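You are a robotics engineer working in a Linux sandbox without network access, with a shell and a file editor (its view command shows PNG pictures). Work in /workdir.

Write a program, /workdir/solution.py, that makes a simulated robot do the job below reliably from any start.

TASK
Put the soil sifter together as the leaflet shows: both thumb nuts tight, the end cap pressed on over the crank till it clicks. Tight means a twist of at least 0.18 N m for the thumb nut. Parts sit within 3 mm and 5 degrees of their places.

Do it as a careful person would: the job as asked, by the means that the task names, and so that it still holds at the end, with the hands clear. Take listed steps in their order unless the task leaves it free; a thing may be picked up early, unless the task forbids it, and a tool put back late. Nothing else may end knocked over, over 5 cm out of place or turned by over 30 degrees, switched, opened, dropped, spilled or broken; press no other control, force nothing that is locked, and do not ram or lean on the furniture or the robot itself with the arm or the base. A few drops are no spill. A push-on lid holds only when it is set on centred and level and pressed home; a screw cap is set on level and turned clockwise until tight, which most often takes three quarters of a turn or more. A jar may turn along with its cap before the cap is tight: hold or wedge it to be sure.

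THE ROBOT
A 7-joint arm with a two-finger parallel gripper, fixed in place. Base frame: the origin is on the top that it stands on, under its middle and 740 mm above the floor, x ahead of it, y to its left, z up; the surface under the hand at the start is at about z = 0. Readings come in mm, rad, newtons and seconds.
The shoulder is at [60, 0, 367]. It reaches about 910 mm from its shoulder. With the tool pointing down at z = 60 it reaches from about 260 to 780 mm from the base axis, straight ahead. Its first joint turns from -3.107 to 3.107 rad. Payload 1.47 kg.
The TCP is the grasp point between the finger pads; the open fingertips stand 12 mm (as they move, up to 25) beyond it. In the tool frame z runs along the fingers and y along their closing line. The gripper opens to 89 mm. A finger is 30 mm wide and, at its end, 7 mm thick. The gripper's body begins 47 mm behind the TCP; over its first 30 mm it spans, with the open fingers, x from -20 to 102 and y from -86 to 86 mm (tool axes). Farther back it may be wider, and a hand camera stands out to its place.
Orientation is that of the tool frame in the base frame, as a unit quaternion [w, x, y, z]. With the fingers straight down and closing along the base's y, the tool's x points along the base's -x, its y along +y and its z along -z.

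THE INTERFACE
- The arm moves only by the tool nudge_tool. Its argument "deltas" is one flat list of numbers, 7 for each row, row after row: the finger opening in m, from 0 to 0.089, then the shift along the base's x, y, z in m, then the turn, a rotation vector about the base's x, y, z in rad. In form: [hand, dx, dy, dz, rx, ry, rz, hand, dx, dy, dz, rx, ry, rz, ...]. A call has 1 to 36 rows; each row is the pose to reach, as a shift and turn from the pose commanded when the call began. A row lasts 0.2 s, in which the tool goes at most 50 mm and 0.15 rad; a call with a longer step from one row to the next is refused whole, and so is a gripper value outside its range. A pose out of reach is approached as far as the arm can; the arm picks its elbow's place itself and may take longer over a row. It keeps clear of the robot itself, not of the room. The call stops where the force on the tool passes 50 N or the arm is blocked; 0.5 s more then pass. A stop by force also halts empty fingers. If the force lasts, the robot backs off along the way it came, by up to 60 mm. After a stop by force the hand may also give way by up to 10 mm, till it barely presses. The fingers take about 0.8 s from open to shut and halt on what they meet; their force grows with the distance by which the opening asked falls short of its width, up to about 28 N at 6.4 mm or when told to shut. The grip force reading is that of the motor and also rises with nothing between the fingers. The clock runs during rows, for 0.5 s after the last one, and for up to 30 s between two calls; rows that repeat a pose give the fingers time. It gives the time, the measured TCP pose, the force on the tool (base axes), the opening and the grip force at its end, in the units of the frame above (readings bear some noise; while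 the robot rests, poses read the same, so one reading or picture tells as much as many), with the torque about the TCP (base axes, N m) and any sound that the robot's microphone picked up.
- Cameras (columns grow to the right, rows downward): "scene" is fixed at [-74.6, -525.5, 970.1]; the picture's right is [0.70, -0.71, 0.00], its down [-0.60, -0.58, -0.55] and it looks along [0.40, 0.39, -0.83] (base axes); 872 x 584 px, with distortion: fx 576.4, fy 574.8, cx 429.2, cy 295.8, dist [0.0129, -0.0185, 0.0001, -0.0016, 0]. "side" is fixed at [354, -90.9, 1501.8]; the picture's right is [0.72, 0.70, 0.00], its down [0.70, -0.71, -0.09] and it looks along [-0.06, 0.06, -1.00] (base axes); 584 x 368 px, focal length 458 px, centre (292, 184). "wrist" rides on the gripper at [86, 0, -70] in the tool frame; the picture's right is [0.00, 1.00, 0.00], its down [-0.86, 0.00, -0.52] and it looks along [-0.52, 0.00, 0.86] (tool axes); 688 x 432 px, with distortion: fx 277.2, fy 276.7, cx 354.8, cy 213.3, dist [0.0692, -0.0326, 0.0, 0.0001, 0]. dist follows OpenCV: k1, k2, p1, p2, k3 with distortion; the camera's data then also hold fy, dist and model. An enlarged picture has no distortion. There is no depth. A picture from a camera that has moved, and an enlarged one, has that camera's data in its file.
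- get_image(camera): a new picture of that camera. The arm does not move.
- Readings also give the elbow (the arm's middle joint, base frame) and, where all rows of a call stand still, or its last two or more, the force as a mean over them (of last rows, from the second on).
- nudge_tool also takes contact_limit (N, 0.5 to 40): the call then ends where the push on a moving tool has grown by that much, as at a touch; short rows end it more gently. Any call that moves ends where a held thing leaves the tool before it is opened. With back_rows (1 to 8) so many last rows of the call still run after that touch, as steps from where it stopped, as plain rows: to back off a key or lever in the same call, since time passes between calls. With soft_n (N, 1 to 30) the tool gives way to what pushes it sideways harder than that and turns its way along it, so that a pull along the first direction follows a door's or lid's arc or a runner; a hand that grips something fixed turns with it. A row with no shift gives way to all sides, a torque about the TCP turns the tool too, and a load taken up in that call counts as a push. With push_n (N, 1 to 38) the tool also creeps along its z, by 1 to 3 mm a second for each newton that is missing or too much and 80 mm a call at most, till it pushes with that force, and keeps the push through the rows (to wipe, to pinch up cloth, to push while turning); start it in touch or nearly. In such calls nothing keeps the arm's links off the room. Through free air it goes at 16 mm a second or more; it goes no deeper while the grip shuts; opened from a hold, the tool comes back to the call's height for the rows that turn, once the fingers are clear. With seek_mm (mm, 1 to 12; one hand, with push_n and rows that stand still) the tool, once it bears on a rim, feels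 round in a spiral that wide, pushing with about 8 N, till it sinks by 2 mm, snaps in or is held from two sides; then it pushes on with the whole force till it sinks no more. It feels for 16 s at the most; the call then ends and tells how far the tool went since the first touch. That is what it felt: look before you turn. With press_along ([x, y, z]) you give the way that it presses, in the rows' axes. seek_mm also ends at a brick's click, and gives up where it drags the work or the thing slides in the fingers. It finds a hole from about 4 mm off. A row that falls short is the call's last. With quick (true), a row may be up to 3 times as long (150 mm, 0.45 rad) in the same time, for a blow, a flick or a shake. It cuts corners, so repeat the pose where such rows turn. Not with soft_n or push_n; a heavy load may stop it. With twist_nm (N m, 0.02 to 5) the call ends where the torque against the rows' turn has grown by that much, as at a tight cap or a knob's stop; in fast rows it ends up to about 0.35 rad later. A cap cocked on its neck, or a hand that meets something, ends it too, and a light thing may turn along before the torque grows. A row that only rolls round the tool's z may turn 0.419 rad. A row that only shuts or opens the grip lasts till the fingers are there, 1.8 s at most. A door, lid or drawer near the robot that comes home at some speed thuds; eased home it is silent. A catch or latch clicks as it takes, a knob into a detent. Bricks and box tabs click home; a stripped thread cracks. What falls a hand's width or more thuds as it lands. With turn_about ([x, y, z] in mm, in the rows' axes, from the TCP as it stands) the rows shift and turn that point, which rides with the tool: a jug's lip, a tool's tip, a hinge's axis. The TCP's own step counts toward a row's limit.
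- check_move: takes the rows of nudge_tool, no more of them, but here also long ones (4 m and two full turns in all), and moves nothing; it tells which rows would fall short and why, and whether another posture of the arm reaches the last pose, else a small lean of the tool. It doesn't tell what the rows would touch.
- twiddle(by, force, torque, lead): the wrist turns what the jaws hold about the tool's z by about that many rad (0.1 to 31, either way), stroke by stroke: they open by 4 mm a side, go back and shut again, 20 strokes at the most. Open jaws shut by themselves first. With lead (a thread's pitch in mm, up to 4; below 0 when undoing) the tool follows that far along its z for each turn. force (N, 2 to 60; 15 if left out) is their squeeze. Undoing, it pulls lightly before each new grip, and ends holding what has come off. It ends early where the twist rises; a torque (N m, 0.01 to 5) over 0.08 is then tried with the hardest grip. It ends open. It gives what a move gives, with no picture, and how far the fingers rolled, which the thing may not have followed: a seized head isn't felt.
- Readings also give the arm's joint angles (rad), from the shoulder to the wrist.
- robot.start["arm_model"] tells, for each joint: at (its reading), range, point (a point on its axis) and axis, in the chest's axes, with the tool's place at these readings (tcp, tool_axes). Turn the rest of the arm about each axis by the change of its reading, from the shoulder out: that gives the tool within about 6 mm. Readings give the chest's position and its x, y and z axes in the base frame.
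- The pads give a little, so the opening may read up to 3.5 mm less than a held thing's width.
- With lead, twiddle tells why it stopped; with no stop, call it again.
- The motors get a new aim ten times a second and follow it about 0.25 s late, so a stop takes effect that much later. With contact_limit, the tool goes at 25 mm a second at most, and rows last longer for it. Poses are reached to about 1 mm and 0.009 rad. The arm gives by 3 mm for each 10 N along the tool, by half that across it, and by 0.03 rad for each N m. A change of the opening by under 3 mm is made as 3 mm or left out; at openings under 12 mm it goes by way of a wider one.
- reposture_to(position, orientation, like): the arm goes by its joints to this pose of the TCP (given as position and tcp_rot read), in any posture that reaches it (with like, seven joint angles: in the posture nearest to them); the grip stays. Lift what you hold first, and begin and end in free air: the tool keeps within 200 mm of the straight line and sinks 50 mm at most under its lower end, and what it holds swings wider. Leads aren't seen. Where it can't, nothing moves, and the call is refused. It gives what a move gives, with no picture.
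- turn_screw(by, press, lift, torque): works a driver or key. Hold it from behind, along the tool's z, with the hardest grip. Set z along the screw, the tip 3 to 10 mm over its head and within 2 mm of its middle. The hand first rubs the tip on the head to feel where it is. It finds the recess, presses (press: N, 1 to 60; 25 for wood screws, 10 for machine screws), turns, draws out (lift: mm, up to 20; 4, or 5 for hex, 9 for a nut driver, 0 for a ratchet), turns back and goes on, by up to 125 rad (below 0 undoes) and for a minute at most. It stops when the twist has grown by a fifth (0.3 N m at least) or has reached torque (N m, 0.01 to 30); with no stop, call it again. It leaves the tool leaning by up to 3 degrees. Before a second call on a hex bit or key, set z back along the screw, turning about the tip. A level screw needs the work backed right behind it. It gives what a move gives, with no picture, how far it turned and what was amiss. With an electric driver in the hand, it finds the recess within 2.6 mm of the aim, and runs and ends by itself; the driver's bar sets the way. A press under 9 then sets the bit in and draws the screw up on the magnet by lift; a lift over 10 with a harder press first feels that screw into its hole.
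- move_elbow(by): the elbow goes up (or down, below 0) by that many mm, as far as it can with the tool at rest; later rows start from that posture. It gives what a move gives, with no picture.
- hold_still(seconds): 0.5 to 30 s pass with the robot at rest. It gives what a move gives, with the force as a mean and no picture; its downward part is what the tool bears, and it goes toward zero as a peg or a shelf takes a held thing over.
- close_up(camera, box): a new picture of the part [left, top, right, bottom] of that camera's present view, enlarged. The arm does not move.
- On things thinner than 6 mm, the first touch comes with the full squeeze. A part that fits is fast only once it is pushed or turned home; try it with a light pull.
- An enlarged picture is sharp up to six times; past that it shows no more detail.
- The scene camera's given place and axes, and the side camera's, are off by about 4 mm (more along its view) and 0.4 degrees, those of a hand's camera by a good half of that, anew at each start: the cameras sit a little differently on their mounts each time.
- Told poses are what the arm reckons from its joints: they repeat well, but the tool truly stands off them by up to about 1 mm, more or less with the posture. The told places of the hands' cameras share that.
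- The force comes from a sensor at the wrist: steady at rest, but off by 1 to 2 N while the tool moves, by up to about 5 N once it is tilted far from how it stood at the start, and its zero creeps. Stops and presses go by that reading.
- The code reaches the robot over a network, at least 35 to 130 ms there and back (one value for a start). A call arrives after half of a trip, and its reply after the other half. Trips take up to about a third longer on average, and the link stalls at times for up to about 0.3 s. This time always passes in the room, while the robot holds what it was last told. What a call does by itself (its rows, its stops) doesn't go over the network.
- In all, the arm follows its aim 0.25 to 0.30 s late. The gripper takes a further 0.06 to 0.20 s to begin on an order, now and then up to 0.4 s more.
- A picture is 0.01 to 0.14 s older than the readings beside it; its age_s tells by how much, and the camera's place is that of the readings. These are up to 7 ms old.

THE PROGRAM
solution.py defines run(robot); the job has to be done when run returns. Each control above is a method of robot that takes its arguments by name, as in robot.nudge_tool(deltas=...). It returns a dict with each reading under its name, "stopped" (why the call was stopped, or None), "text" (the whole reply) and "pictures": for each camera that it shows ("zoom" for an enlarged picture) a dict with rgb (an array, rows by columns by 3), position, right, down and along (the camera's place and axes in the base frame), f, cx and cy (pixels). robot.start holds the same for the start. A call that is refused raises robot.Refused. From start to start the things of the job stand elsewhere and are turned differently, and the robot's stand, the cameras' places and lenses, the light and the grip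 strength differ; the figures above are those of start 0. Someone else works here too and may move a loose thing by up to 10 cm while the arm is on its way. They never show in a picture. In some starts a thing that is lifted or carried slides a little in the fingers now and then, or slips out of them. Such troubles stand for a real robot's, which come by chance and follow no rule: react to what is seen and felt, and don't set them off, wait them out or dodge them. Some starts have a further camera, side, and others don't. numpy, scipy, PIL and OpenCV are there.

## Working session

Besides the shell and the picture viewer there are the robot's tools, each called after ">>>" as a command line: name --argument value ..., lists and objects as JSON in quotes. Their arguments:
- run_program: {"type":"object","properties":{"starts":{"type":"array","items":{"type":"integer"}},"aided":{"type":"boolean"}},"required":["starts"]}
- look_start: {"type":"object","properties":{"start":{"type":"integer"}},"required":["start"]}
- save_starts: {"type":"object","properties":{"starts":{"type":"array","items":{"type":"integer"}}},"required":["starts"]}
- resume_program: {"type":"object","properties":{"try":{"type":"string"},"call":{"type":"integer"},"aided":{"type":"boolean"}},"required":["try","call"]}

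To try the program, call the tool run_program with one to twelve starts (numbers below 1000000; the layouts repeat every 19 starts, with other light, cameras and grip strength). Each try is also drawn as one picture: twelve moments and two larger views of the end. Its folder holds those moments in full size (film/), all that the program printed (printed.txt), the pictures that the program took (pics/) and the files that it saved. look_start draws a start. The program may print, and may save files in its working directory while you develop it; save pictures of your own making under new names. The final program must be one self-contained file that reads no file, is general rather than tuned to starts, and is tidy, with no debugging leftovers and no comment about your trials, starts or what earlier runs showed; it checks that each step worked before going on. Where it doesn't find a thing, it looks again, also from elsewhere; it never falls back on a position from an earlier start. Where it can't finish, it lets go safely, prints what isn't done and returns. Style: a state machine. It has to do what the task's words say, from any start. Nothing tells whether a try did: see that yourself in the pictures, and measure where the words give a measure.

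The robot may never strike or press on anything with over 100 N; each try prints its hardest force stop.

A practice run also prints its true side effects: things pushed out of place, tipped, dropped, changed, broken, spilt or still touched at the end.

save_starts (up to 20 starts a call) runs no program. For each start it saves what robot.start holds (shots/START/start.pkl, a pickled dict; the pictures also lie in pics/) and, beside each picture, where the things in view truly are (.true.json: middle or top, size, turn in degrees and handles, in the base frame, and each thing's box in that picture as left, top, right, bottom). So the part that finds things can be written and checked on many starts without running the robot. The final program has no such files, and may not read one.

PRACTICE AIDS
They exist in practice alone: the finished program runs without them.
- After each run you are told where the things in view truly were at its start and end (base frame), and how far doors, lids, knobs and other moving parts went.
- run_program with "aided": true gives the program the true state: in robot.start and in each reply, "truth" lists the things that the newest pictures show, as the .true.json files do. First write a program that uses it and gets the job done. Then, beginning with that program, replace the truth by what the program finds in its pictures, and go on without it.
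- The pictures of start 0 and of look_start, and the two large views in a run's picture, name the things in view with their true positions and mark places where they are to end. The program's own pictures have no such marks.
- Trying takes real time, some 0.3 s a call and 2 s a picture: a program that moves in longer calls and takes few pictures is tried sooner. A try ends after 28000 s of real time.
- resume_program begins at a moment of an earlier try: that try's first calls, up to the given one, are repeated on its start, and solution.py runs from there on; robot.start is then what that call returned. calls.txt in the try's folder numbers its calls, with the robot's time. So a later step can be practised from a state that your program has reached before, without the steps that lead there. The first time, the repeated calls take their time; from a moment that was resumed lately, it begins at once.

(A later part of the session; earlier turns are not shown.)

```bash
cd /workdir && cat src/e_parts.py src/f_eye.py src/h_bench.py
```

```text
# ---------------------------------------------------------------- the sifter's parts

STUD = 94.2
BOARD_TOP = 9.0
BLADE = np.array([(15.6, 0.0), (33.4, 3.1), (49.8, 11.9), (62.3, 26.1)])
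AROUND = np.arange(24) * PI / 12


class Site:
    """Where the pads may take a part: its width, the heights of the faces, and the headings of the tool's x."""

    def __init__(self, width, heights, headings=AROUND, x=0.0):
        self.width, self.heights, self.headings, self.x = width, heights, np.asarray(headings), x


class Kind:
    """A part as the leaflet shows it, with its origin at the bottom of its axis.

    mark is the piece that shows its colour, folds its symmetry (0 if round), rests the directions that
    may point up when it lies about, and wobble the lean from which it rights itself when let go. The
    first site is the one to hold it by when it is put in.
    """

    def __init__(self, name, colour, shape, solids, folds, mark=None, rests=(Z,), sites=(), wobble=0.0):
        self.name, self.colour, self.shape, self.solids, self.folds = name, colour, shape, solids, folds
        self.mark, self.rests, self.sites, self.wobble = mark or shape, [unit(up) for up in rests], sites, wobble
        points = np.concatenate([shape.edges[:, 0] + share * (shape.edges[:, 1] - shape.edges[:, 0])
                                 for share in np.linspace(0, 1, 12)])
        self.corners = points[ConvexHull(points).vertices]
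        self.middle = (points.min(0) + points.max(0)) / 2
        self.radius = float(np.linalg.norm(self.corners - self.middle, axis=1).max())
        cells = np.unique(np.round(points / max(5.0, self.radius / 6)), axis=0, return_index=True)[1]
        self.balls = np.c_[points[cells], np.zeros(len(cells))]


def stand_kind():
    post = (block((STUD - 8.2, STUD + 8.6), (-11.5, 11.5), (7.4, 117))
            + lathe([(3.9, 117), (3.9, 135), (2.9, 136), (0, 136)], 20, STUD))
    shape = (block((-110, 110), (-80, 80), (0, 7.4)) + repeated(post, 2)
             + lathe([(79, 7.4), (79, 66.3), (75.5, 66.3), (75.5, 7.4), (70, 7.4)], 64))
    solids = [box((-110, 110), (-80, 80), (0, 8)), tube(75, 79, (0, 68))]
    for x in (-STUD, STUD):
        solids += [box((x - 8.5, x + 8.5), (-12, 12), (0, 118)), tube(0, 4, (118, 136), x)]
    return Kind("stand", "green", shape, solids, 2, block((-110, 110), (-80, 80), (0, 30)))


def drum_kind():
    shape = (lathe([(67.2, 13), (67.2, 0), (72, 0), (72, 10), (79, 10), (79, 13), (75.1, 13), (75.1, 52), (72.5, 52),
                    (72.5, 13), (67.2, 13), (67.2, 12)], 64)
             + repeated(block((-3.75, 3.75), (11, 68), (7, 12.4)), 3)
             + lathe([(0, 7.3), (12.1, 7.3), (12.1, 13), (6, 13), (6, 45.5), (4.5, 47), (0, 47)]))
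    solids = [tube(72, 75.5, (0, 52)), tube(0, 79, (7, 13)), tube(0, 6, (13, 47))]
    return Kind("drum", "steel", shape, solids, 3, lathe([(76.5, 52), (71.5, 52)], 64), sites=[Site(12, (17, 44))])


def mesh_kind():
    shape = (lathe([(64.9, 0), (71, 0), (71, 4.5), (64.9, 4.5), (64.9, 0)], 64)
             + lathe([(12.1, 2), (12.1, 20), (6.3, 20), (6.3, 5)]))
    solids = [tube(0, 71, (0, 4)), tube(0, 12, (0, 20))]
    return Kind("mesh", "blue", shape, solids, 0, sites=[Site(24, (7, 20))])


def paddle_kind():
    blade = sum((slab(a, b, 3, 0, 17.7) for a, b in zip(BLADE, BLADE[1:])), Shape())
    shape = (repeated(blade, 2) + block((-4.55, 4.55), (-4.55, 4.55), (59, 76))
             + lathe([(6.55, 21), (6.55, 14.4), (8, 12.9), (12.5, 12.9), (12.5, 37), (6.55, 37), (6.55, 57.8), (5.3, 59), (0, 59)])
             + lathe([(3.1, 76), (3.1, 85.5), (2.6, 86), (0, 86)], 20))
    solids = [tube(0, 12.5, (13, 37)), tube(0, 6.5, (37, 59)), box((-4.5, 4.5), (-4.5, 4.5), (59, 86))]
    for (a, b), side in itertools.product(zip(np.vstack([(10, 0), BLADE]), BLADE), (0, PI)):
        solids.append(Box((norm(b - a), 3, 17.7), spin(side) @ pose(about_z(heading(b - a)), (*(a + b) / 2, 8.85))))
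    sites = [Site(9, (60.5, 76), AROUND[::6]), Site(13, (39, 58), AROUND + 0.13), Site(25, (20, 37), AROUND + 0.13)]
    mark = repeated(blade, 2) + lathe([(0, 13), (12.5, 13), (12.5, 37), (0, 37)])
    return Kind("paddle", "red", shape, solids, 2, mark, (Z, direction(1.967)), sites)


def bridge_kind():
    bend = circle(6, 16)
    corners = [bend[np.arange(4 * i, 4 * i + 5) % 16] + np.multiply(signs, (104, 8))
               for i, signs in enumerate([(1, 1), (-1, 1), (-1, -1), (1, -1)])]
    shape = prism(np.vstack(corners), 0, 10)
    for x, radius in ((0, 6.95), (STUD, 4.4), (-STUD, 4.4)):
        shape = shape + mouth(circle(radius) + (x, 0), 10, 1)
    return Kind("bridge", "green", shape, [box((-110, 110), (-14, 14), (0, 10))], 2,
                sites=[Site(28, (-2, 10), (0, PI))])


def crank_kind():
    hole = oblong((-4.8, 4.8), (-4.8, 4.8))
    knob = lathe([(0, 14.6), (6.8, 14.6), (10.5, 19.5), (10.5, 43.6), (7, 47.9), (0, 47.9)], 32, 57.2)
    shape = (block((-10.7, 10.7), (-10.7, 10.7), (0, 17)) + mouth(hole, 17, 1) + mouth(hole, 0, -1)
             + block((10.7, 65.8), (-6.6, 6.6), (8.1, 14.5)) + knob)
    solids = [box((-11, 11), (-11, 11), (0, 17)), box((11, 66), (-6.3, 6.3), (7.7, 15.4)), tube(0, 10.5, (15, 48), 57.2)]
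    sites = [Site(22, (2.5, 17), (PI, 0)), Site(21, (20, 44), x=57.2)]
    return Kind("crank", "brown", shape, solids, 1, knob, ((-0.14, 0, 1), Y, -Y, (0.55, 0, -1)), sites, 0.16)


def nut_kind():
    angles = np.radians([30 * rib + offset for rib in range(12) for offset in (-10, -5, 5, 10)])
    rays = np.c_[np.cos(angles), np.sin(angles)]
    ribs = rays * np.tile([13.6, 14.6, 14.6, 13.6], 12)[:, None]
    shape = loft([at_height(outline, z) for outline, z in [
        (4.3 * rays, 3), (4.3 * rays, 0.6), (4.8 * rays, 0), (8 * rays, 0), (8 * rays, 4), (ribs, 4), (ribs, 16),
        (4.15 * rays, 16), (4.15 * rays, 13)]])
    solids = [tube(0, 14.5, (4, 16)), tube(0, 8, (0, 4))]
    rests = (Z, (0.5, 0, 1), (1, 0, 0.9), X, (0.5, 0, -1), -Z)
    return Kind("thumb nut", "black", shape, solids, 12, None, rests, [Site(29, (3, 16))], 0.36)


def cap_kind():
    shape = lathe([(3.9, 8), (3.9, 0.9), (5, 0), (10, 0), (10, 13), (7, 16), (0, 16)])
    rests = (Z, (0.6, 0, 1), X, (0.6, 0, -1), -Z)
    return Kind("end cap", "yellow", shape, [tube(0, 10, (0, 16))], 0, None, rests, [Site(20, (3, 13))], 0.36)


def board_kind(fitted):
    """A parts board; one of the two is fitted with a peg, a block and two bars for the bridge."""
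    solids = [box((-160, 160), (-150, 150), (0, BOARD_TOP))]
    if fitted:
        solids += [tube(0, 6, (0, 38), 86, 66), box((70, 100), (-106, -84), (0, 18))]
        solids += [box((-146, -96), (y - 6, y + 6), (0, 21)) for y in (-60, 60)]
    return Kind("board", "wood", block((-160, 160), (-150, 150), (0, BOARD_TOP)), solids, 4)


def leaflet_kind():
    """The leaflet on its easel, with the origin at the middle of its foot and x pointing behind it."""
    lean = pose(about_y(0.52))
    face = block((0, 2), (-210, 210), (2, 304)).moved(lean)
    solids = [box((-2, 120), (-214, 214), (-20, 310)).moved(lean), box((0, 200), (-214, 214), (0, 10))]
    return Kind("leaflet", "white", face, solids, 1)


BOARDS, LEAFLET = (board_kind(False), board_kind(True)), leaflet_kind()
STAND, DRUM, MESH, PADDLE = stand_kind(), drum_kind(), mesh_kind(), paddle_kind()
BRIDGE, NUT, CRANK, CAP = bridge_kind(), nut_kind(), crank_kind(), cap_kind()


# ---------------------------------------------------------------- the hand camera

DOWN = np.diag([1.0, -1.0, -1.0])
CAMERA_ON_TOOL = (86.0, 0.0, -69.5)
GLANCES = ((-0.7, 0.0), (-0.45, 0.0), (-0.7, -0.35), (0.0, 0.4), (0.55, 0.8), (0.75, 1.0))


class Eye:
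    """Aims the hand camera and takes enlarged pictures with it."""

    def __init__(self, robot, arm):
        self.robot, self.arm = robot, arm
        self.lens = robot.start["pictures"]["wrist"]
        self.on_tool = self.mount = pose(arm.tool[:3, :3].T @ camera_pose(self.lens)[:3, :3], CAMERA_ON_TOOL)

    def shoot(self, point=None, radius=0.0):
        """A picture of a ball of the room, or of the whole view."""
        self.arm.rest()
        size = np.array(self.lens["rgb"].shape[1::-1], float)
        middle, half = size / 2, size / 2
        if point is not None:
            local = apply(inverse(self.arm.tool @ self.on_tool), point)
            flat, (k1, k2) = local[:2] / local[2], self.lens["dist"][:2]
            half = size / 2 * np.clip(2 * radius * self.lens["f"] * (1 + flat @ flat) / local[2] / size[1], 1 / 6, 1)
            pixel = self.lens["f"] * flat * (1 + k1 * (flat @ flat) + k2 * (flat @ flat) ** 2) + (self.lens["cx"], self.lens["cy"])
            middle = np.clip(pixel, half, size - half)
        picture = self.robot.close_up(camera="wrist", box=np.r_[middle - half, middle + half].tolist())["pictures"]["zoom"]
        tool = camera_pose(picture) @ inverse(self.on_tool)
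        self.arm.agree(tool)
        return View(picture, tool, self.mount, self.arm.opening)

    def station(self, point, distance, side, slant, pitch):
        """The tool pose whose camera, on the given side of the hand, sees a point at a slant from the vertical."""
        rot = about_z(side) @ about_y(-pitch) @ DOWN
        sight = math.sin(slant) * direction(side) - math.cos(slant) * Z
        return pose(rot, point - distance * sight - rot @ self.on_tool[:3, 3])

    def vantages(self, planner, point, distance, earlier, screens):
        """Yields tool poses with a free sight of a point, from other directions than the earlier views."""
        outward, ranked = heading(point - SHOULDER), []
        for side, (slant, pitch), stretch in itertools.product(outward + AROUND[::2] + 0.2, GLANCES, (1, 1.35)):
            tool = self.station(point, distance * stretch, side, slant, pitch)
            camera = (tool @ self.on_tool)[:3, 3]
            apart = min([angle_between(camera - point, view.camera[:3, 3] - point) for view in earlier], default=PI)
            way, twist = gap(tool, self.arm.tool)
            cost = way / 400 + twist / 2 + abs(pitch) + 3 * (stretch - 1) + 8 * max(0.0, 0.85 - apart)
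            ranked.append((cost + max(0.0, abs(wrap(side - outward)) - 1.8), tool, camera))
        found = []
        for cost, tool, camera in sorted(ranked, key=lambda entry: entry[0]):
            while found and found[0][0] < cost + 0.6:
                yield found.pop(0)[1]
            if planner.hand_gap(tool) > 22:
                sight = np.c_[np.linspace(point, camera, 24)[2:], np.zeros(22)]
                effort = planner.effort(tool) + max(0.0, 12 - float(clearance(sight, screens + PEDESTAL + COLUMN))) / 3
                if effort < math.inf:
                    found = sorted(found + [(cost + effort, tool)], key=lambda entry: entry[0])
        yield from (tool for _, tool in found)

    def visit(self, planner, point, radius, earlier=(), screens=()):
        """Goes to look at a ball of the room from a new direction."""
        for tool in itertools.islice(self.vantages(planner, point, 165 + radius, earlier, list(screens)), 4):
            if self.arm.travel(planner, tool):
                return self.shoot(point, radius)
        raise Setback("found no place to look from")


# ---------------------------------------------------------------- what is known of the table

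ROBOT_SCREEN = (block((-142, 142), (-134, 218), (0, 100)) + lathe([(0, 100), (70, 100), (70, 300), (0, 300)], 12, 60)).bare()
KEEP_OUT = [box((206, 600), (-3000, 3000), (0, 2000)), box((-2000, 600), (-1000, -630), (0, 2000)), tube(0, 135, (0, 600), 108, 555)]
LOW_AIR = box((-3000, 3000), (-3000, 3000), (0, 25))
GOOD_FIT = 0.58
BEARING = 123.0


class Part:
    """One part of the sifter, with its seat and some heights of its origin in the stand's frame.

    It is aimed at its mate from the height hover, led over to its own seat at the height threaded,
    and stops by itself at the height rest. play is the step in which it feels for its way in. It is
    let go bias mm toward the knob, against the lean that the crank's weight gives the shaft.
    """

    def __init__(self, kind, seat, hover, mate=None, threaded=None, rest=None, play=1.0, bias=0.0):
        self.kind, self.seat, self.hover, self.mate = kind, seat, hover, mate
        self.threaded, self.rest, self.play, self.bias = threaded, rest or seat[2, 3], play, bias
        self.place = self.sits = self.near = None
        self.doubt, self.done, self.setbacks, self.failed = 0.0, False, 0, []

    def somewhere(self, near, doubt):
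        """Notes that the part lies loose within some distance of a point."""
        self.place, self.sits, self.done, self.near, self.doubt = None, None, False, near, doubt


def parts_list():
    """The leaflet's steps. The stand's x runs along the bridge, and its y points to the crank's knob."""
    drum = Part(DRUM, shift(0, 0, 58) @ spin(PI), 152, bias=0.8)
    paddle = Part(PADDLE, shift(0, 0, 78), 152, drum)
    return [drum, Part(MESH, shift(0, 0, 71), 152, drum), paddle, Part(BRIDGE, shift(0, 0, 118), 182, paddle, 143, play=0.8),
            Part(NUT, shift(STUD, 0, 128), 158, rest=135), Part(NUT, shift(-STUD, 0, 128), 158, rest=135),
            Part(CRANK, shift(0, 0, 137) @ spin(PI / 2), 180, paddle, 141, play=0.5, bias=-1.3),
            Part(CAP, shift(0, 0, 155), 184, paddle, 159.5, 156.3)]


class Bench:
    """Where the fixtures, the stand and the parts are thought to be."""

    def __init__(self):
        self.stand = self.leaflet = None
        self.boards, self.parts = [], parts_list()

    def part(self, kind):
        return next(part for part in self.parts if part.kind is kind)

    def placed(self, but=None):
        """The stand and the parts that were seen from near, as kinds and poses."""
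        parts = [(part.kind, part.place if part.sits is None else self.stand @ part.sits) for part in self.parts if part is not but]
        return [(STAND, self.stand)] + [entry for entry in parts if entry[1] is not None]

    def ground(self):
        return [TABLE] + [kind.solids[0].moved(place) for kind, place in self.boards]

    def walls(self):
        """The leaflet, and the room behind it and far to its sides, which the arm keeps out of."""
        return [solid.moved(self.leaflet) for solid in LEAFLET.solids + KEEP_OUT]

    def things(self, but=None):
        solids = self.walls() + [solid.moved(place) for kind, place in self.boards for solid in kind.solids[1:]]
        solids += [solid.moved(place) for kind, place in self.placed(but) for solid in kind.solids]
        for part in self.parts:
            if part is not but and part.place is None and part.sits is None and part.near is not None:
                solids.append(tube(0, part.kind.radius + 10, (0, 25 + part.kind.corners[:, 2].max()), *part.near[:2]))
        return solids

    def planner(self, opening, but=None, load=None):
        return Planner([TABLE, LOW_AIR] + self.things(but), opening, load)

    def screens(self, point, but=None):
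        """The surfaces near a point that may hide something there."""
        near = [kind.shape.moved(place).bare() for kind, place in self.placed(but) if norm((place[:3, 3] - point)[:2]) < 120 + kind.radius]
        return sum(near, ROBOT_SCREEN)

    def within(self, points):
        """Which points lie in the working area."""
        local = apply(inverse(self.leaflet), points)
        return (local[..., 0] < 200) & (local[..., 0] > -480) & (np.abs(local[..., 1]) < 625)


def range_from(points, point):
    return np.linalg.norm((points - point)[..., :2], axis=-1)


class Scout:
    """Finds the fixtures and the parts with the hand camera."""

    def __init__(self, arm, eye, bench):
        self.arm, self.eye, self.bench = arm, eye, bench
        self.cast = None

    def sweep(self, planner):
        """Wide pictures from high up, all round the robot's front."""
        views, side = [], math.copysign(PI / 2, self.arm.q[6])
        for outward in np.linspace(-1.5, 1.5, 6):
            station = self.eye.station(SHOULDER * (1, 1, 0) + 360 * direction(outward), 510, outward - side, 0, 0.35)
            if self.arm.travel(planner, station):
                views.append(self.eye.shoot())
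        if len(views) < 3:
            raise Setback("could not look round")
        return views

    def look(self, point, radius, count, but=None, earlier=()):
        """Pictures of a ball of the room from several directions."""
        views, planner = list(earlier), self.bench.planner(self.arm.opening)
        for _ in range(count):
            views.append(self.eye.visit(planner, point, radius, views, self.bench.things(but)))
        return views

    def find_stand(self, views, middle, half):
        found = guesses(STAND, views, self.cast, middle, half, ROBOT_SCREEN, lambda points: range_from(points, middle) < half, (0,))
        place, score = locate(STAND, views, [place for _, place in found[:6]], ROBOT_SCREEN)
        if score < 0.5:
            raise Setback("the stand is not to be seen")
        return pose(about_z(heading(place[:3, 0])), place[:3, 3] * (1, 1, 0))

    def find_fixtures(self, views):
        """Finds the boards on either side of the stand, and the leaflet behind them."""
        bench, boards = self.bench, []
        middle, screen = bench.stand[:3, 3], ROBOT_SCREEN + STAND.shape.moved(bench.stand)

        def beside(points):
            apart = [range_from(points, board[:3, 3]) > 450 for board in boards]
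            return np.all([range_from(points, middle) > 200, range_from(points, middle) < 440] + apart, 0)

        for _ in BOARDS:
            boards.append(guesses(BOARDS[0], views, self.cast, middle, 620, ROBOT_SCREEN, beside, (0,))[0][1])
        boards.sort(key=lambda board: -heading(board[:3, 3] - SHOULDER))
        ahead = heading(boards[0][:3, 3] - boards[1][:3, 3]) - PI / 2
        boards = [board @ spin(PI / 2 * round(wrap(ahead - heading(board[:3, 0])) / (PI / 2))) for board in boards]
        bench.boards = [(kind, fit(kind.shape, board, views, (20, 10, 5, 3), (30, 30, 0.3, 0.002, 0.002, 0.3), screen)[0])
                        for kind, board in zip(BOARDS, boards)]
        between = pose(about_z(ahead), np.mean([place[:3, 3] for _, place in bench.boards], 0))
        tries = [between @ shift(x, y) @ spin(angle) for x in (175, 205) for y in (-25, 0, 25) for angle in (-0.03, 0.03)]
        fits = [fit(LEAFLET.shape, place, views, (24, 12, 6, 3), (40, 40, 0.3, 0.003, 0.003, 0.1), screen, 200) for place in tries]
        bench.leaflet, score = max(fits, key=lambda result: result[1])
        if score < 0.4:
            raise Setback("the leaflet is not to be seen")

    def survey(self):
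        """Finds the stand and the fixtures, calibrates the camera on the stand, and notes where the parts seem to lie."""
        bench = self.bench
        views = self.sweep(Planner([box((-3000, 3000), (-3000, 3000), (0, 300))]) if bench.leaflet is None else bench.planner(FULL_OPENING))
        self.cast = colour_cast(views)
        bench.stand = self.find_stand(views, 300 * X, 700)
        self.find_fixtures(views)
        for part in bench.parts:
            part.somewhere(self.spot(part, views, bench.stand[:3, 3], 700, []), 15)
        close = self.look(apply(bench.stand, STAND.middle), STAND.radius + 20, 3)
        bench.stand, self.eye.mount = calibrate(STAND.shape, self.find_stand(close, bench.stand[:3, 3], 260), close + views, self.eye.mount)
        self.find_fixtures(views)

    def allowed(self, part, middle, radius, shunned):
        """A test for the points at which a part may be: not where its twin is, nor where it was sought in vain."""
        twins = [other for other in self.bench.parts if other.kind is part.kind and other is not part and other.near is not None]
        barred = shunned + [other.near for other in twins]
        return lambda points: np.all([self.bench.within(points), range_from(points, middle) < radius]
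                                     + [range_from(points, point) > 22 for point in barred], 0)

    def candidates(self, part, views, middle, radius, shunned):
        """First guesses at a part's pose within a radius of a point, the best first."""
        bench, kind = self.bench, part.kind
        screen, grounds = ROBOT_SCREEN + LEAFLET.shape.moved(bench.leaflet).bare(), (0, BOARD_TOP, 21)
        if radius < 300 and range_from(middle, bench.stand[:3, 3]) < 110 + radius and part.setbacks and kind is not BRIDGE:
            grounds += (58, 75, 128)
        else:
            screen += STAND.shape.moved(bench.stand).bare()
        grounds = grounds if radius < 300 else (15 if kind is BRIDGE else 5,)
        allowed = self.allowed(part, middle, radius, shunned)
        return guesses(kind, views, self.cast, middle, radius + kind.radius / 2 + 35, screen, allowed, grounds)

    def spot(self, part, views, middle, radius, shunned):
        """The likeliest point for a part in some pictures, or None."""
        contrast, place = self.candidates(part, views, middle, radius, shunned)[0]
        return apply(place, part.kind.middle) if contrast > 0.1 else None

    def inspect(self, part, point):
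        """Looks at a point from near, and notes the part's pose if it is there."""
        kind = part.kind
        part.somewhere(point, 15)
        radius = kind.radius + (35 if kind is CRANK else 22)
        views = self.look(point, radius, 2, part)
        for last in (False, True):
            found = self.candidates(part, views, point, kind.radius / 2 + 25, [])
            if found[0][0] < 0.1:
                break
            tries = [place for contrast, place in found if contrast > found[0][0] / 2]
            place, score = locate(kind, views, tries, self.bench.screens(point, part))
            if score > (GOOD_FIT if last else GOOD_FIT + 0.07):
                part.place, part.near = place, apply(place, kind.middle)
                return True
            if not last:
                views = self.look(apply(found[0][1], kind.middle), radius, 1, part, views)
        part.somewhere(None, 0)
        return False

    def search(self, part):
        """Looks for a loose part: where it is thought to be, round about there, and then all over the table."""
        near, shunned = part.near, []
        if near is not None and part.doubt < 30 and self.inspect(part, near):
            return
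        for wide in (True,) if near is None else (False, True):
            middle, radius = (self.bench.stand[:3, 3], 700) if wide else (near, 170)
            views = self.sweep(self.bench.planner(self.arm.opening)) if wide else self.look(near, 150, 2, part)
            for _ in range(3 if wide else 2):
                point = self.spot(part, views, middle, radius, shunned)
                if point is None:
                    break
                if self.inspect(part, point):
                    return
                shunned.append(point)
        part.somewhere(apply(self.bench.stand, STAND.middle) if near is None else None, 150)
        raise Setback(f"the {part.kind.name} is not to be seen")

    def track_stand(self, view, hiding):
        """Fits the stand anew in a picture; false if it is not where it was."""
        bench = self.bench
        level = pose(about_z(heading(bench.stand[:3, 0])), bench.stand[:3, 3] * (1, 1, 0))
        others = sum((kind.shape.moved(place).bare() for kind, place in bench.placed()[1:]), hiding + ROBOT_SCREEN)
        place, score = fit(STAND.shape, level, [view], (6, 3, 1.5), (5, 5, 1, 0.002, 0.002, 0.05), others)
        if score > 0.5:
            bench.stand = place
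        return score > 0.5

    def refind_stand(self):
        """Looks for the stand round about where it was, and keeps to the same end of it."""
        bench = self.bench
        place = self.find_stand(self.look(apply(bench.stand, STAND.middle), 220, 2), bench.stand[:3, 3], 300)
        bench.stand = place if place[:3, 0] @ bench.stand[:3, 0] > 0 else place @ spin(PI)

    def track_sitting(self, part, views, hiding, free=0.3):
        """Fits a part that was put in anew; gives the share of its edges that agree. The shaft may lean under the crank."""
        bench, best = self.bench, (0.0, 0.0, None)
        screens = bench.screens(apply(bench.stand, part.sits[:3, 3]), part) + hiding
        leaning = part.kind in (PADDLE, CRANK, CAP) and bench.part(CRANK).sits is not None
        for lean in (0, 0.035, 0.07, 0.11, -0.035) if leaning else (0,):
            guess = bench.stand @ shift(z=BEARING) @ pose(turn(-lean * X)) @ shift(z=-BEARING) @ part.sits
            place, score = fit(part.kind.shape, guess, views, (4, 2, 1.2), (2, 2, free, 0.02, 0.02, 0.1), screens)
            best = max(best, (score - abs(lean) / 4, score, place), key=lambda result: result[0])
        if best[1] > 0.4:
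            part.sits = inverse(bench.stand) @ best[2]
        return best[1]
```

```bash
cd /workdir && cat src/i_grip.py src/g_find.py
```

```text
# ---------------------------------------------------------------- planning the holds

BACK = 60.0
LIFT = 70.0
LET_GO = 14.0
STEEPEST = 1.1


class Grasp:
    """A hold on a part: the tool's pose in the part's frame, the part's width there, and the opening to come with."""

    def __init__(self, tool, width, opening, direct):
        self.tool, self.width, self.opening, self.direct = tool, width, opening, direct

    def load(self, kind):
        return carry(inverse(self.tool), kind.balls)


def padded_hand(opening):
    return np.vstack([finger_balls(opening), palm_balls(opening) + (0, 0, 0, 4)])


def cheapest_first(entries, surcharge):
    """Yields items by their cost plus a surcharge, which is only worked out where it may matter."""
    found = []
    for cost, item in sorted(entries, key=lambda entry: entry[0]):
        while found and found[0][0] < cost + 0.6:
            yield found.pop(0)[1]
        cost += surcharge(item)
        if cost < math.inf:
            found = sorted(found + [(cost, item)], key=lambda entry: entry[0])
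    yield from (item for _, item in found)


class Holds:
    """Plans how to take a part, where to set it down for a new hold, and how to hold it at its seat."""

    def __init__(self, bench, part):
        self.bench, self.part, self.kind = bench, part, part.kind
        self.ground, self.things = bench.ground(), bench.things(part) + PEDESTAL + COLUMN
        self.planner = Planner([TABLE] + bench.things(part))
        self.efforts = {}

    def seating(self, grasp):
        """The easiest of the part's like turns at its seat for a hold: its cost, and the turn."""
        part, options = self.part, [(math.inf, np.eye(4))]
        folds = self.kind.folds or 24
        for turned in (spin(2 * PI * i / folds) for i in range(folds)):
            tool = self.bench.stand @ part.seat @ turned @ grasp.tool
            key = tuple(np.round(tool[:3, :2].ravel(), 2)) + tuple(np.round(tool[:3, 3]))
            if key not in self.efforts:
                sweep = [tool @ spin(angle) for angle in ((0, 0.3, 0.6, 0.9) if self.kind is NUT else (0,))]
                room = clearance(carry(np.array(sweep), padded_hand(grasp.width + LET_GO)), self.things).min()
                above = shift(z=part.hover + 35 - part.seat[2, 3]) @ tool
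                self.efforts[key] = self.planner.effort(above, sweep) + max(0.0, 6 - room) / 4 if room > 0.5 else math.inf
            options.append((self.efforts[key], turned))
        return min(options, key=lambda option: option[0])

    def access(self, tools, width):
        """For holds on the part as it lies: what the nearness of other things costs, and the openings to come with."""
        tools = self.part.place @ tools
        own = [solid.moved(self.part.place) for solid in self.kind.solids]
        cost, opening = np.full(len(tools), np.inf), np.zeros(len(tools))
        floor = clearance(carry(tools, padded_hand(width)), self.ground, 5.0)
        live = np.nonzero(floor > 0.9)[0]
        if len(live):
            live = live[clearance(carry(tools[live], padded_hand(width + 3)), own + self.things, 5.0) > 0.7]
        for toll, spare in ((0, 26), (0.4, 16), (1.2, 9)) if len(live) else ():
            way = tools[live, None] @ np.array([shift(z=-back) for back in (0, 15, 35, BACK)])
            balls = carry(way, padded_hand(width + spare))
            room = np.minimum(clearance(balls, self.things + own, 8.0), clearance(balls, self.ground, 8.0) + 3).min(1)
            price = np.where((room > 1.4) & (clearance(balls[:, 0], self.ground, 5.0) > 0.9), toll + (8 - room) / 5, np.inf)
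            better = price < cost[live]
            cost[live[better]], opening[live[better]] = price[better], width + spare
        return cost + np.maximum(0, 2 - floor) / 2, opening

    def way_up(self, tool):
        """How far the part has to be drawn sideways before it can be lifted past what overhangs it; None if it can't be."""
        balls = carry(self.part.place, self.kind.balls)
        overhangs = PEDESTAL + COLUMN + self.bench.walls()
        lifts = np.array([shift(z=z) for z in np.linspace(6, LIFT, 8)])
        slides = [np.zeros(3)] + [length * direction(angle) for length in (12, 24, 36, 50) for angle in AROUND[::2]]
        for slide in slides:
            if clearance(carry(shift(*slide) @ lifts, balls), overhangs, 10.0).min() > 5:
                if not slide.any() or clearance(carry(shift(*slide) @ tool, padded_hand(30)), self.things) > 3:
                    return slide
        return None

    def reach(self, grasp):
        """How awkward a hold is for the arm; those that went wrong before count as worse."""
        tool = self.part.place @ grasp.tool
        again = sum(gap(tool, other)[0] < 15 and gap(tool, other)[1] < 0.5 for other in self.part.failed)
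        return self.planner.effort(tool @ shift(z=-BACK), [tool, shift(z=LIFT) @ tool]) + 3 * again

    def direct(self):
        """Yields the holds along the part's axis in which it can go straight to its seat."""
        site, entries = self.kind.sites[0], []
        for side in site.headings if tilt(self.part.place) < 0.8 else ():
            rises = np.array([0, 2, 3.6])
            tools = np.array([pose(about_z(side) @ DOWN, (0, 0, site.heights[0] + rise + fingertip(site.width))) for rise in rises])
            cost, opening = self.access(tools, site.width)
            best = (cost + rises / 2).argmin()
            if cost[best] < math.inf:
                blind = 2.5 * (self.kind is CRANK and side == 0)
                entries.append((cost[best] + blind, Grasp(tools[best], site.width, opening[best], True)))
        return cheapest_first(entries, lambda grasp: self.reach(grasp) + self.seating(grasp)[0])

    def landing(self, tools, width):
        """For holds of one attitude: the cost of setting the part down, and which of its directions then points up."""
        kind, tool_up = self.kind, -tools[0, :3, 2]
        hand = carry(tools, np.vstack([padded_hand(width), padded_hand(width + LET_GO)]))
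        goals = [(kind.rests[0], 0, kind.wobble), (tool_up, 14, 0)]
        if norm(tool_up[:2]) > 0.1:
            goals.append((unit(tool_up * (1, 1, 0)), 6, kind.wobble / 2))
        costs, ups = [], []
        for goal, toll, wobble in goals:
            apart = angle_between(goal, tool_up)
            for left in {0, min(apart, wobble / 2), min(apart, wobble)}:
                up = turn(left * unit(np.cross(goal, tool_up))) @ goal
                drop = np.maximum(0, (kind.corners @ up).min() - (hand[..., :3] @ up - hand[..., 3]).min(-1))
                costs.append(toll + 3 * left + 1.5 * (apart - left) ** 2 + drop / 3 + 20 * (drop > 8) + 20 * (apart - left > STEEPEST))
                ups.append(up)
        return np.min(costs, 0), np.array(ups)[np.argmin(costs, 0)]

    def pads(self, site, rot):
        """For an attitude of the hand: tool poses whose pads cover a site, and how many mm of it they cover."""
        place, middle = self.part.place, np.array([site.x, 0, np.mean(site.heights)])
        rise = place[2, :3] @ rot
        sunk = (finger_balls(site.width + 9)[:, :3] - fingertip(site.width) * Z) @ rise
        height = apply(place, middle)[2] - apply(place, self.kind.corners)[:, 2].min() + sunk.min() - 1.8
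        spots = np.array([(x, 0, min(14, (height + x * rise[0]) / -rise[2]) - less) for x in range(-12, 13, 3) for less in (0, 2, 4.5, 9)])
        on_pad = (np.arange(*site.heights) + 0.5 - middle[2])[:, None] * rot[2] - spots[:, None]
        cover = ((np.abs(on_pad[..., 0]) < 14) & (on_pad[..., 2] < -1) & (on_pad[..., 2] > -33)).sum(1)
        return np.array([pose(rot, middle + rot @ (spot - fingertip(site.width) * Z)) for spot in spots[cover >= 5]]), cover[cover >= 5]

    def slanted(self):
        """Yields holds from any side in which the part can be set down in a better way or place."""
        entries = []
        for site in self.kind.sites:
            for side, slant in itertools.product(site.headings, np.arange(-18, 18) * PI / 18):
                rot = about_z(side) @ about_y(slant) @ DOWN
                rise = self.part.place[2, :3] @ rot
                lean = math.acos(np.clip(-rise[2], -1, 1))
                tools, cover = self.pads(site, rot) if lean < STEEPEST and abs(rise[1]) < 0.42 else ((), ())
                if len(tools) and len(postures(self.part.place @ tools[0])):
                    cost = self.landing(tools, site.width)[0] + np.maximum(0, 14 - cover) / 3 + 1.5 * lean ** 2 + 3 * abs(rise[1])
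                    entries.append((cost.min(), (tools, cost, site.width)))
        chosen = []
        for least, (tools, cost, width) in sorted(entries, key=lambda entry: entry[0]):
            if len(chosen) > 60 and least > sorted(price for price, _ in chosen)[30]:
                break
            price, opening = self.access(tools, width)
            best = (cost + price).argmin()
            if price[best] < math.inf:
                chosen.append((cost[best] + price[best], Grasp(tools[best], width, opening[best], False)))
        return cheapest_first(chosen, self.reach)

    def grasps(self):
        """Yields holds, with the slide that must come before the lift."""
        for plans in (self.direct, self.slanted):
            for grasp in itertools.islice(plans(), 3):
                slide = self.way_up(self.part.place @ grasp.tool)
                if slide is not None:
                    yield grasp, slide

    def touchdown(self, grasp, spot, side):
        """The tool pose at which the part or the fingers meet a board at a spot, with the tool's y at a heading."""
        place = pose(swing(self.landing(grasp.tool[None], grasp.width)[1][0], Z)) @ shift(*-self.kind.middle)
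        place = spin(side - heading((place @ grasp.tool)[:3, 1])) @ place
        low = min(apply(place, self.kind.corners)[:, 2].min(), apply(place @ grasp.tool, finger_balls(grasp.width)[:, :3])[:, 2].min())
        return shift(spot[0], spot[1], BOARD_TOP - low) @ place @ grasp.tool

    def touchdowns(self, grasp, tool):
        """Yields free spots on the boards and headings for the hand there, the handiest from a tool pose first."""
        edge = self.kind.radius + 25
        grid = [(x, y, BOARD_TOP) for x in range(-120, 121, 30) for y in range(-120, 121, 30) if abs(x) < 160 - edge and abs(y) < 150 - edge]
        spots = np.concatenate([apply(place, grid) for _, place in self.bench.boards])
        free = clearance(np.c_[spots + 10 * Z, np.full(len(spots), self.kind.radius)][:, None], self.things)
        cost = np.abs(range_from(spots, SHOULDER) - 430) / 120 + range_from(spots, tool[:3, 3]) / 500 + np.maximum(0, 60 - free) / 12
        lying = self.landing(grasp.tool[None], grasp.width)[1][0, 2] < 0.8
        entries = [(cost[i] + abs(wrap(side - heading(tool[:3, 1]))) / 4 + 4 * lying * abs(math.sin(side - heading(spots[i] - SHOULDER))),
                    (spots[i], side)) for i in np.argsort(cost)[:14] if free[i] > 8 for side in AROUND[::2]]

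        def effort(entry):
            down = self.touchdown(grasp, *entry)
            if clearance(carry(down, padded_hand(grasp.width + LET_GO)), self.things) < 10:
                return math.inf
            return self.planner.effort(shift(z=LIFT) @ down, [down, down @ shift(z=-BACK)])

        return cheapest_first(entries, effort)


# ---------------------------------------------------------------- finding things

def tints(rgb, blur):
    """Per pixel: the logarithms of red to green, of blue to green, and of the brightness."""
    logs = np.log(cv2.GaussianBlur(rgb.astype(np.float32), (0, 0), blur) + 6)
    return np.stack([logs[..., 0] - logs[..., 1], logs[..., 2] - logs[..., 1], logs.mean(-1)], -1)


def colour_cast(views):
    """The tint of grey things in this light."""
    samples = np.concatenate([tints(view.rgb, 1.0)[::4, ::4].reshape(-1, 3) for view in views])
    samples, cast = samples[samples[:, 2] > np.percentile(samples[:, 2], 35), :2], np.zeros(2)
    for radius in (0.3, 0.2, 0.12, 0.08):
        cast = np.median(samples[np.linalg.norm(samples - cast, axis=1) < radius], 0)
    return np.r_[cast, 0].astype(np.float32)


def ramp(value, zero, one):
    return np.clip((value - zero) / (one - zero), 0, 1)


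def grown(mask, cells):
    return cv2.dilate(mask, cv2.getStructuringElement(cv2.MORPH_ELLIPSE, (2 * round(cells) + 1,) * 2))


def likeness(colour, tint, cell):
    """How much each cell of a chart looks like a colour, from 0 to 1."""
    red, blue, light = np.moveaxis(tint, -1, 0)
    if colour == "green":
        return ramp(red, -0.05, -0.12) * ramp(blue, 0.15, 0.05)
    if colour == "blue":
        return ramp(blue, 0.12, 0.3)
    if colour == "red":
        return ramp(red + 0.45 * blue, 0.25, 0.45)
    if colour == "yellow":
        return ramp(blue + red, -0.25, -0.45) * ramp(red, 0.0, 0.1)
    if colour == "wood":
        return ramp(red, 0.05, 0.11) * ramp(blue, -0.08, -0.17) * ramp(blue, -0.6, -0.45)
    if colour == "brown":
        near_red = grown(likeness("red", tint, cell), 5 / cell)
        return ramp(red + 0.45 * blue, 0.07, 0.115) * ramp(red, 0.17, 0.23) * ramp(blue, -0.1, -0.2) * (1 - near_red)
    grey = ramp(np.hypot(red, 0.7 * blue), 0.18, 0.09)
    if colour == "steel":
        slope = np.hypot(*np.gradient(light)) / cell
        return grey * slope / (slope + 0.02)
    square = np.ones((round(50 / cell),) * 2, np.uint8)
    return grey * ramp(cv2.morphologyEx(light, cv2.MORPH_CLOSE, square) - light, 0.15, 0.5)


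class Chart:
    """What some views show of a colour, laid onto a square of a level plane."""

    def __init__(self, views, cast, colour, middle, half, screen):
        self.cell = float(np.clip(half / 150, 1.0, 2.5))
        ticks = np.arange(-half, half, self.cell)
        self.points = middle + ticks[:, None, None] * Y + ticks[None, :, None] * X
        self.sum, self.count = np.zeros((2, len(ticks), len(ticks)), np.float32)
        for view in views:
            pixels = view.project(self.points).astype(np.float32)
            free = (~view.silhouette(view.fingers + screen)).astype(np.float32)
            seen = cv2.remap(free, pixels, None, cv2.INTER_NEAREST) * (view.local(self.points)[..., 2] > 20)
            if seen.any():
                tint = tints(view.rgb, max(0.6, 0.4 * self.cell / view.grain(self.points[seen > 0].mean(0)))) - cast
                tint = cv2.remap(tint, pixels, None, cv2.INTER_LINEAR, borderMode=cv2.BORDER_REPLICATE)
                self.sum += seen * likeness(colour, tint, self.cell)
                self.count += seen

    def contrast(self, mark):
        """For each cell: how much more of the colour lies under a mark set there than round it."""
        half = int((np.abs(mark.faces[..., :2]).max() + 14) / self.cell)
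        inside = np.zeros((2 * half + 1,) * 2, np.uint8)
        for corners in ((mark.faces[..., :2] / self.cell + half) * 8).astype(np.int32):
            cv2.fillConvexPoly(inside, corners, 1, cv2.LINE_8, 3)

        def mean(mask):
            weights = mask.astype(np.float32) / mask.sum()
            total, count = (cv2.filter2D(a, -1, weights, borderType=cv2.BORDER_CONSTANT) for a in (self.sum, self.count))
            return total / (count + 0.3)

        return mean(inside) - mean(grown(inside, 12 / self.cell) - grown(inside, 4 / self.cell))


def attitudes(kind, up):
    """The distinct ways in which a kind may be turned while the given direction of it points up."""
    span = 2 * PI / (kind.folds or 24) if abs(up[2]) > 0.999 else 2 * PI
    step = PI / 18 if kind.radius > 100 else PI / 12 if kind.radius > 30 else PI / 6
    return [pose(about_z(angle) @ swing(up, Z)) for angle in np.arange(0, span - 1e-6, step)]


def guesses(kind, views, cast, middle, half, screen, allowed, grounds):
    """For each attitude of a kind: how much its colour stands out at best, and its pose there."""
    found = []
    spot = (kind.mark.faces.min((0, 1)) + kind.mark.faces.max((0, 1))) / 2
    for up in kind.rests:
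        height = spot @ up - (kind.corners @ up).min()
        charts = [Chart(views, cast, kind.colour, np.r_[middle[:2], ground + height], half, screen) for ground in grounds]
        open_cells = allowed(charts[0].points)
        for turned in attitudes(kind, up):
            turned = turned @ shift(*-spot)
            contrast = np.where(open_cells, [chart.contrast(kind.mark.moved(turned)) for chart in charts], -1)
            level, *cell = np.unravel_index(contrast.argmax(), contrast.shape)
            found.append((float(contrast.max()), shift(*charts[level].points[tuple(cell)]) @ turned))
    return sorted(found, key=lambda guess: -guess[0])


def locate(kind, views, tries, others=None):
    """Fits a kind from several first guesses; gives the best pose and the share of its edges that agree."""
    def best(places, reaches, most, count):
        fits = [fit(kind.shape, place, views, reaches, (12, 12, 12, 0.25, 0.25, 0.5), others, most) for place in places]
        return sorted(fits, key=lambda result: -result[1])[:count]

    reach = min(9.0, 3 + kind.radius / 8)
    rough = [place for place, _ in best(tries, (reach, reach / 2), 120, 8)]
    if kind.folds > 3:
        rough += [place @ spin(PI / kind.folds) for place in rough]
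    place, score = best(rough, (reach / 2, 2, 1.2), 350, 1)[0]
    for _ in range(3):
        shaken = [shift(*(sign * reach / 2 * axis)) @ place for axis in (X, Y, Z) for sign in (-1, 1)]
        shaken += [place @ spin(sign * 2 / kind.radius) for sign in (-1, 1)]
        other, better = best(shaken, (reach / 2, 2, 1.2), 350, 1)[0]
        if better < score + 0.02:
            break
        place, score = other, better
    return place, score
```

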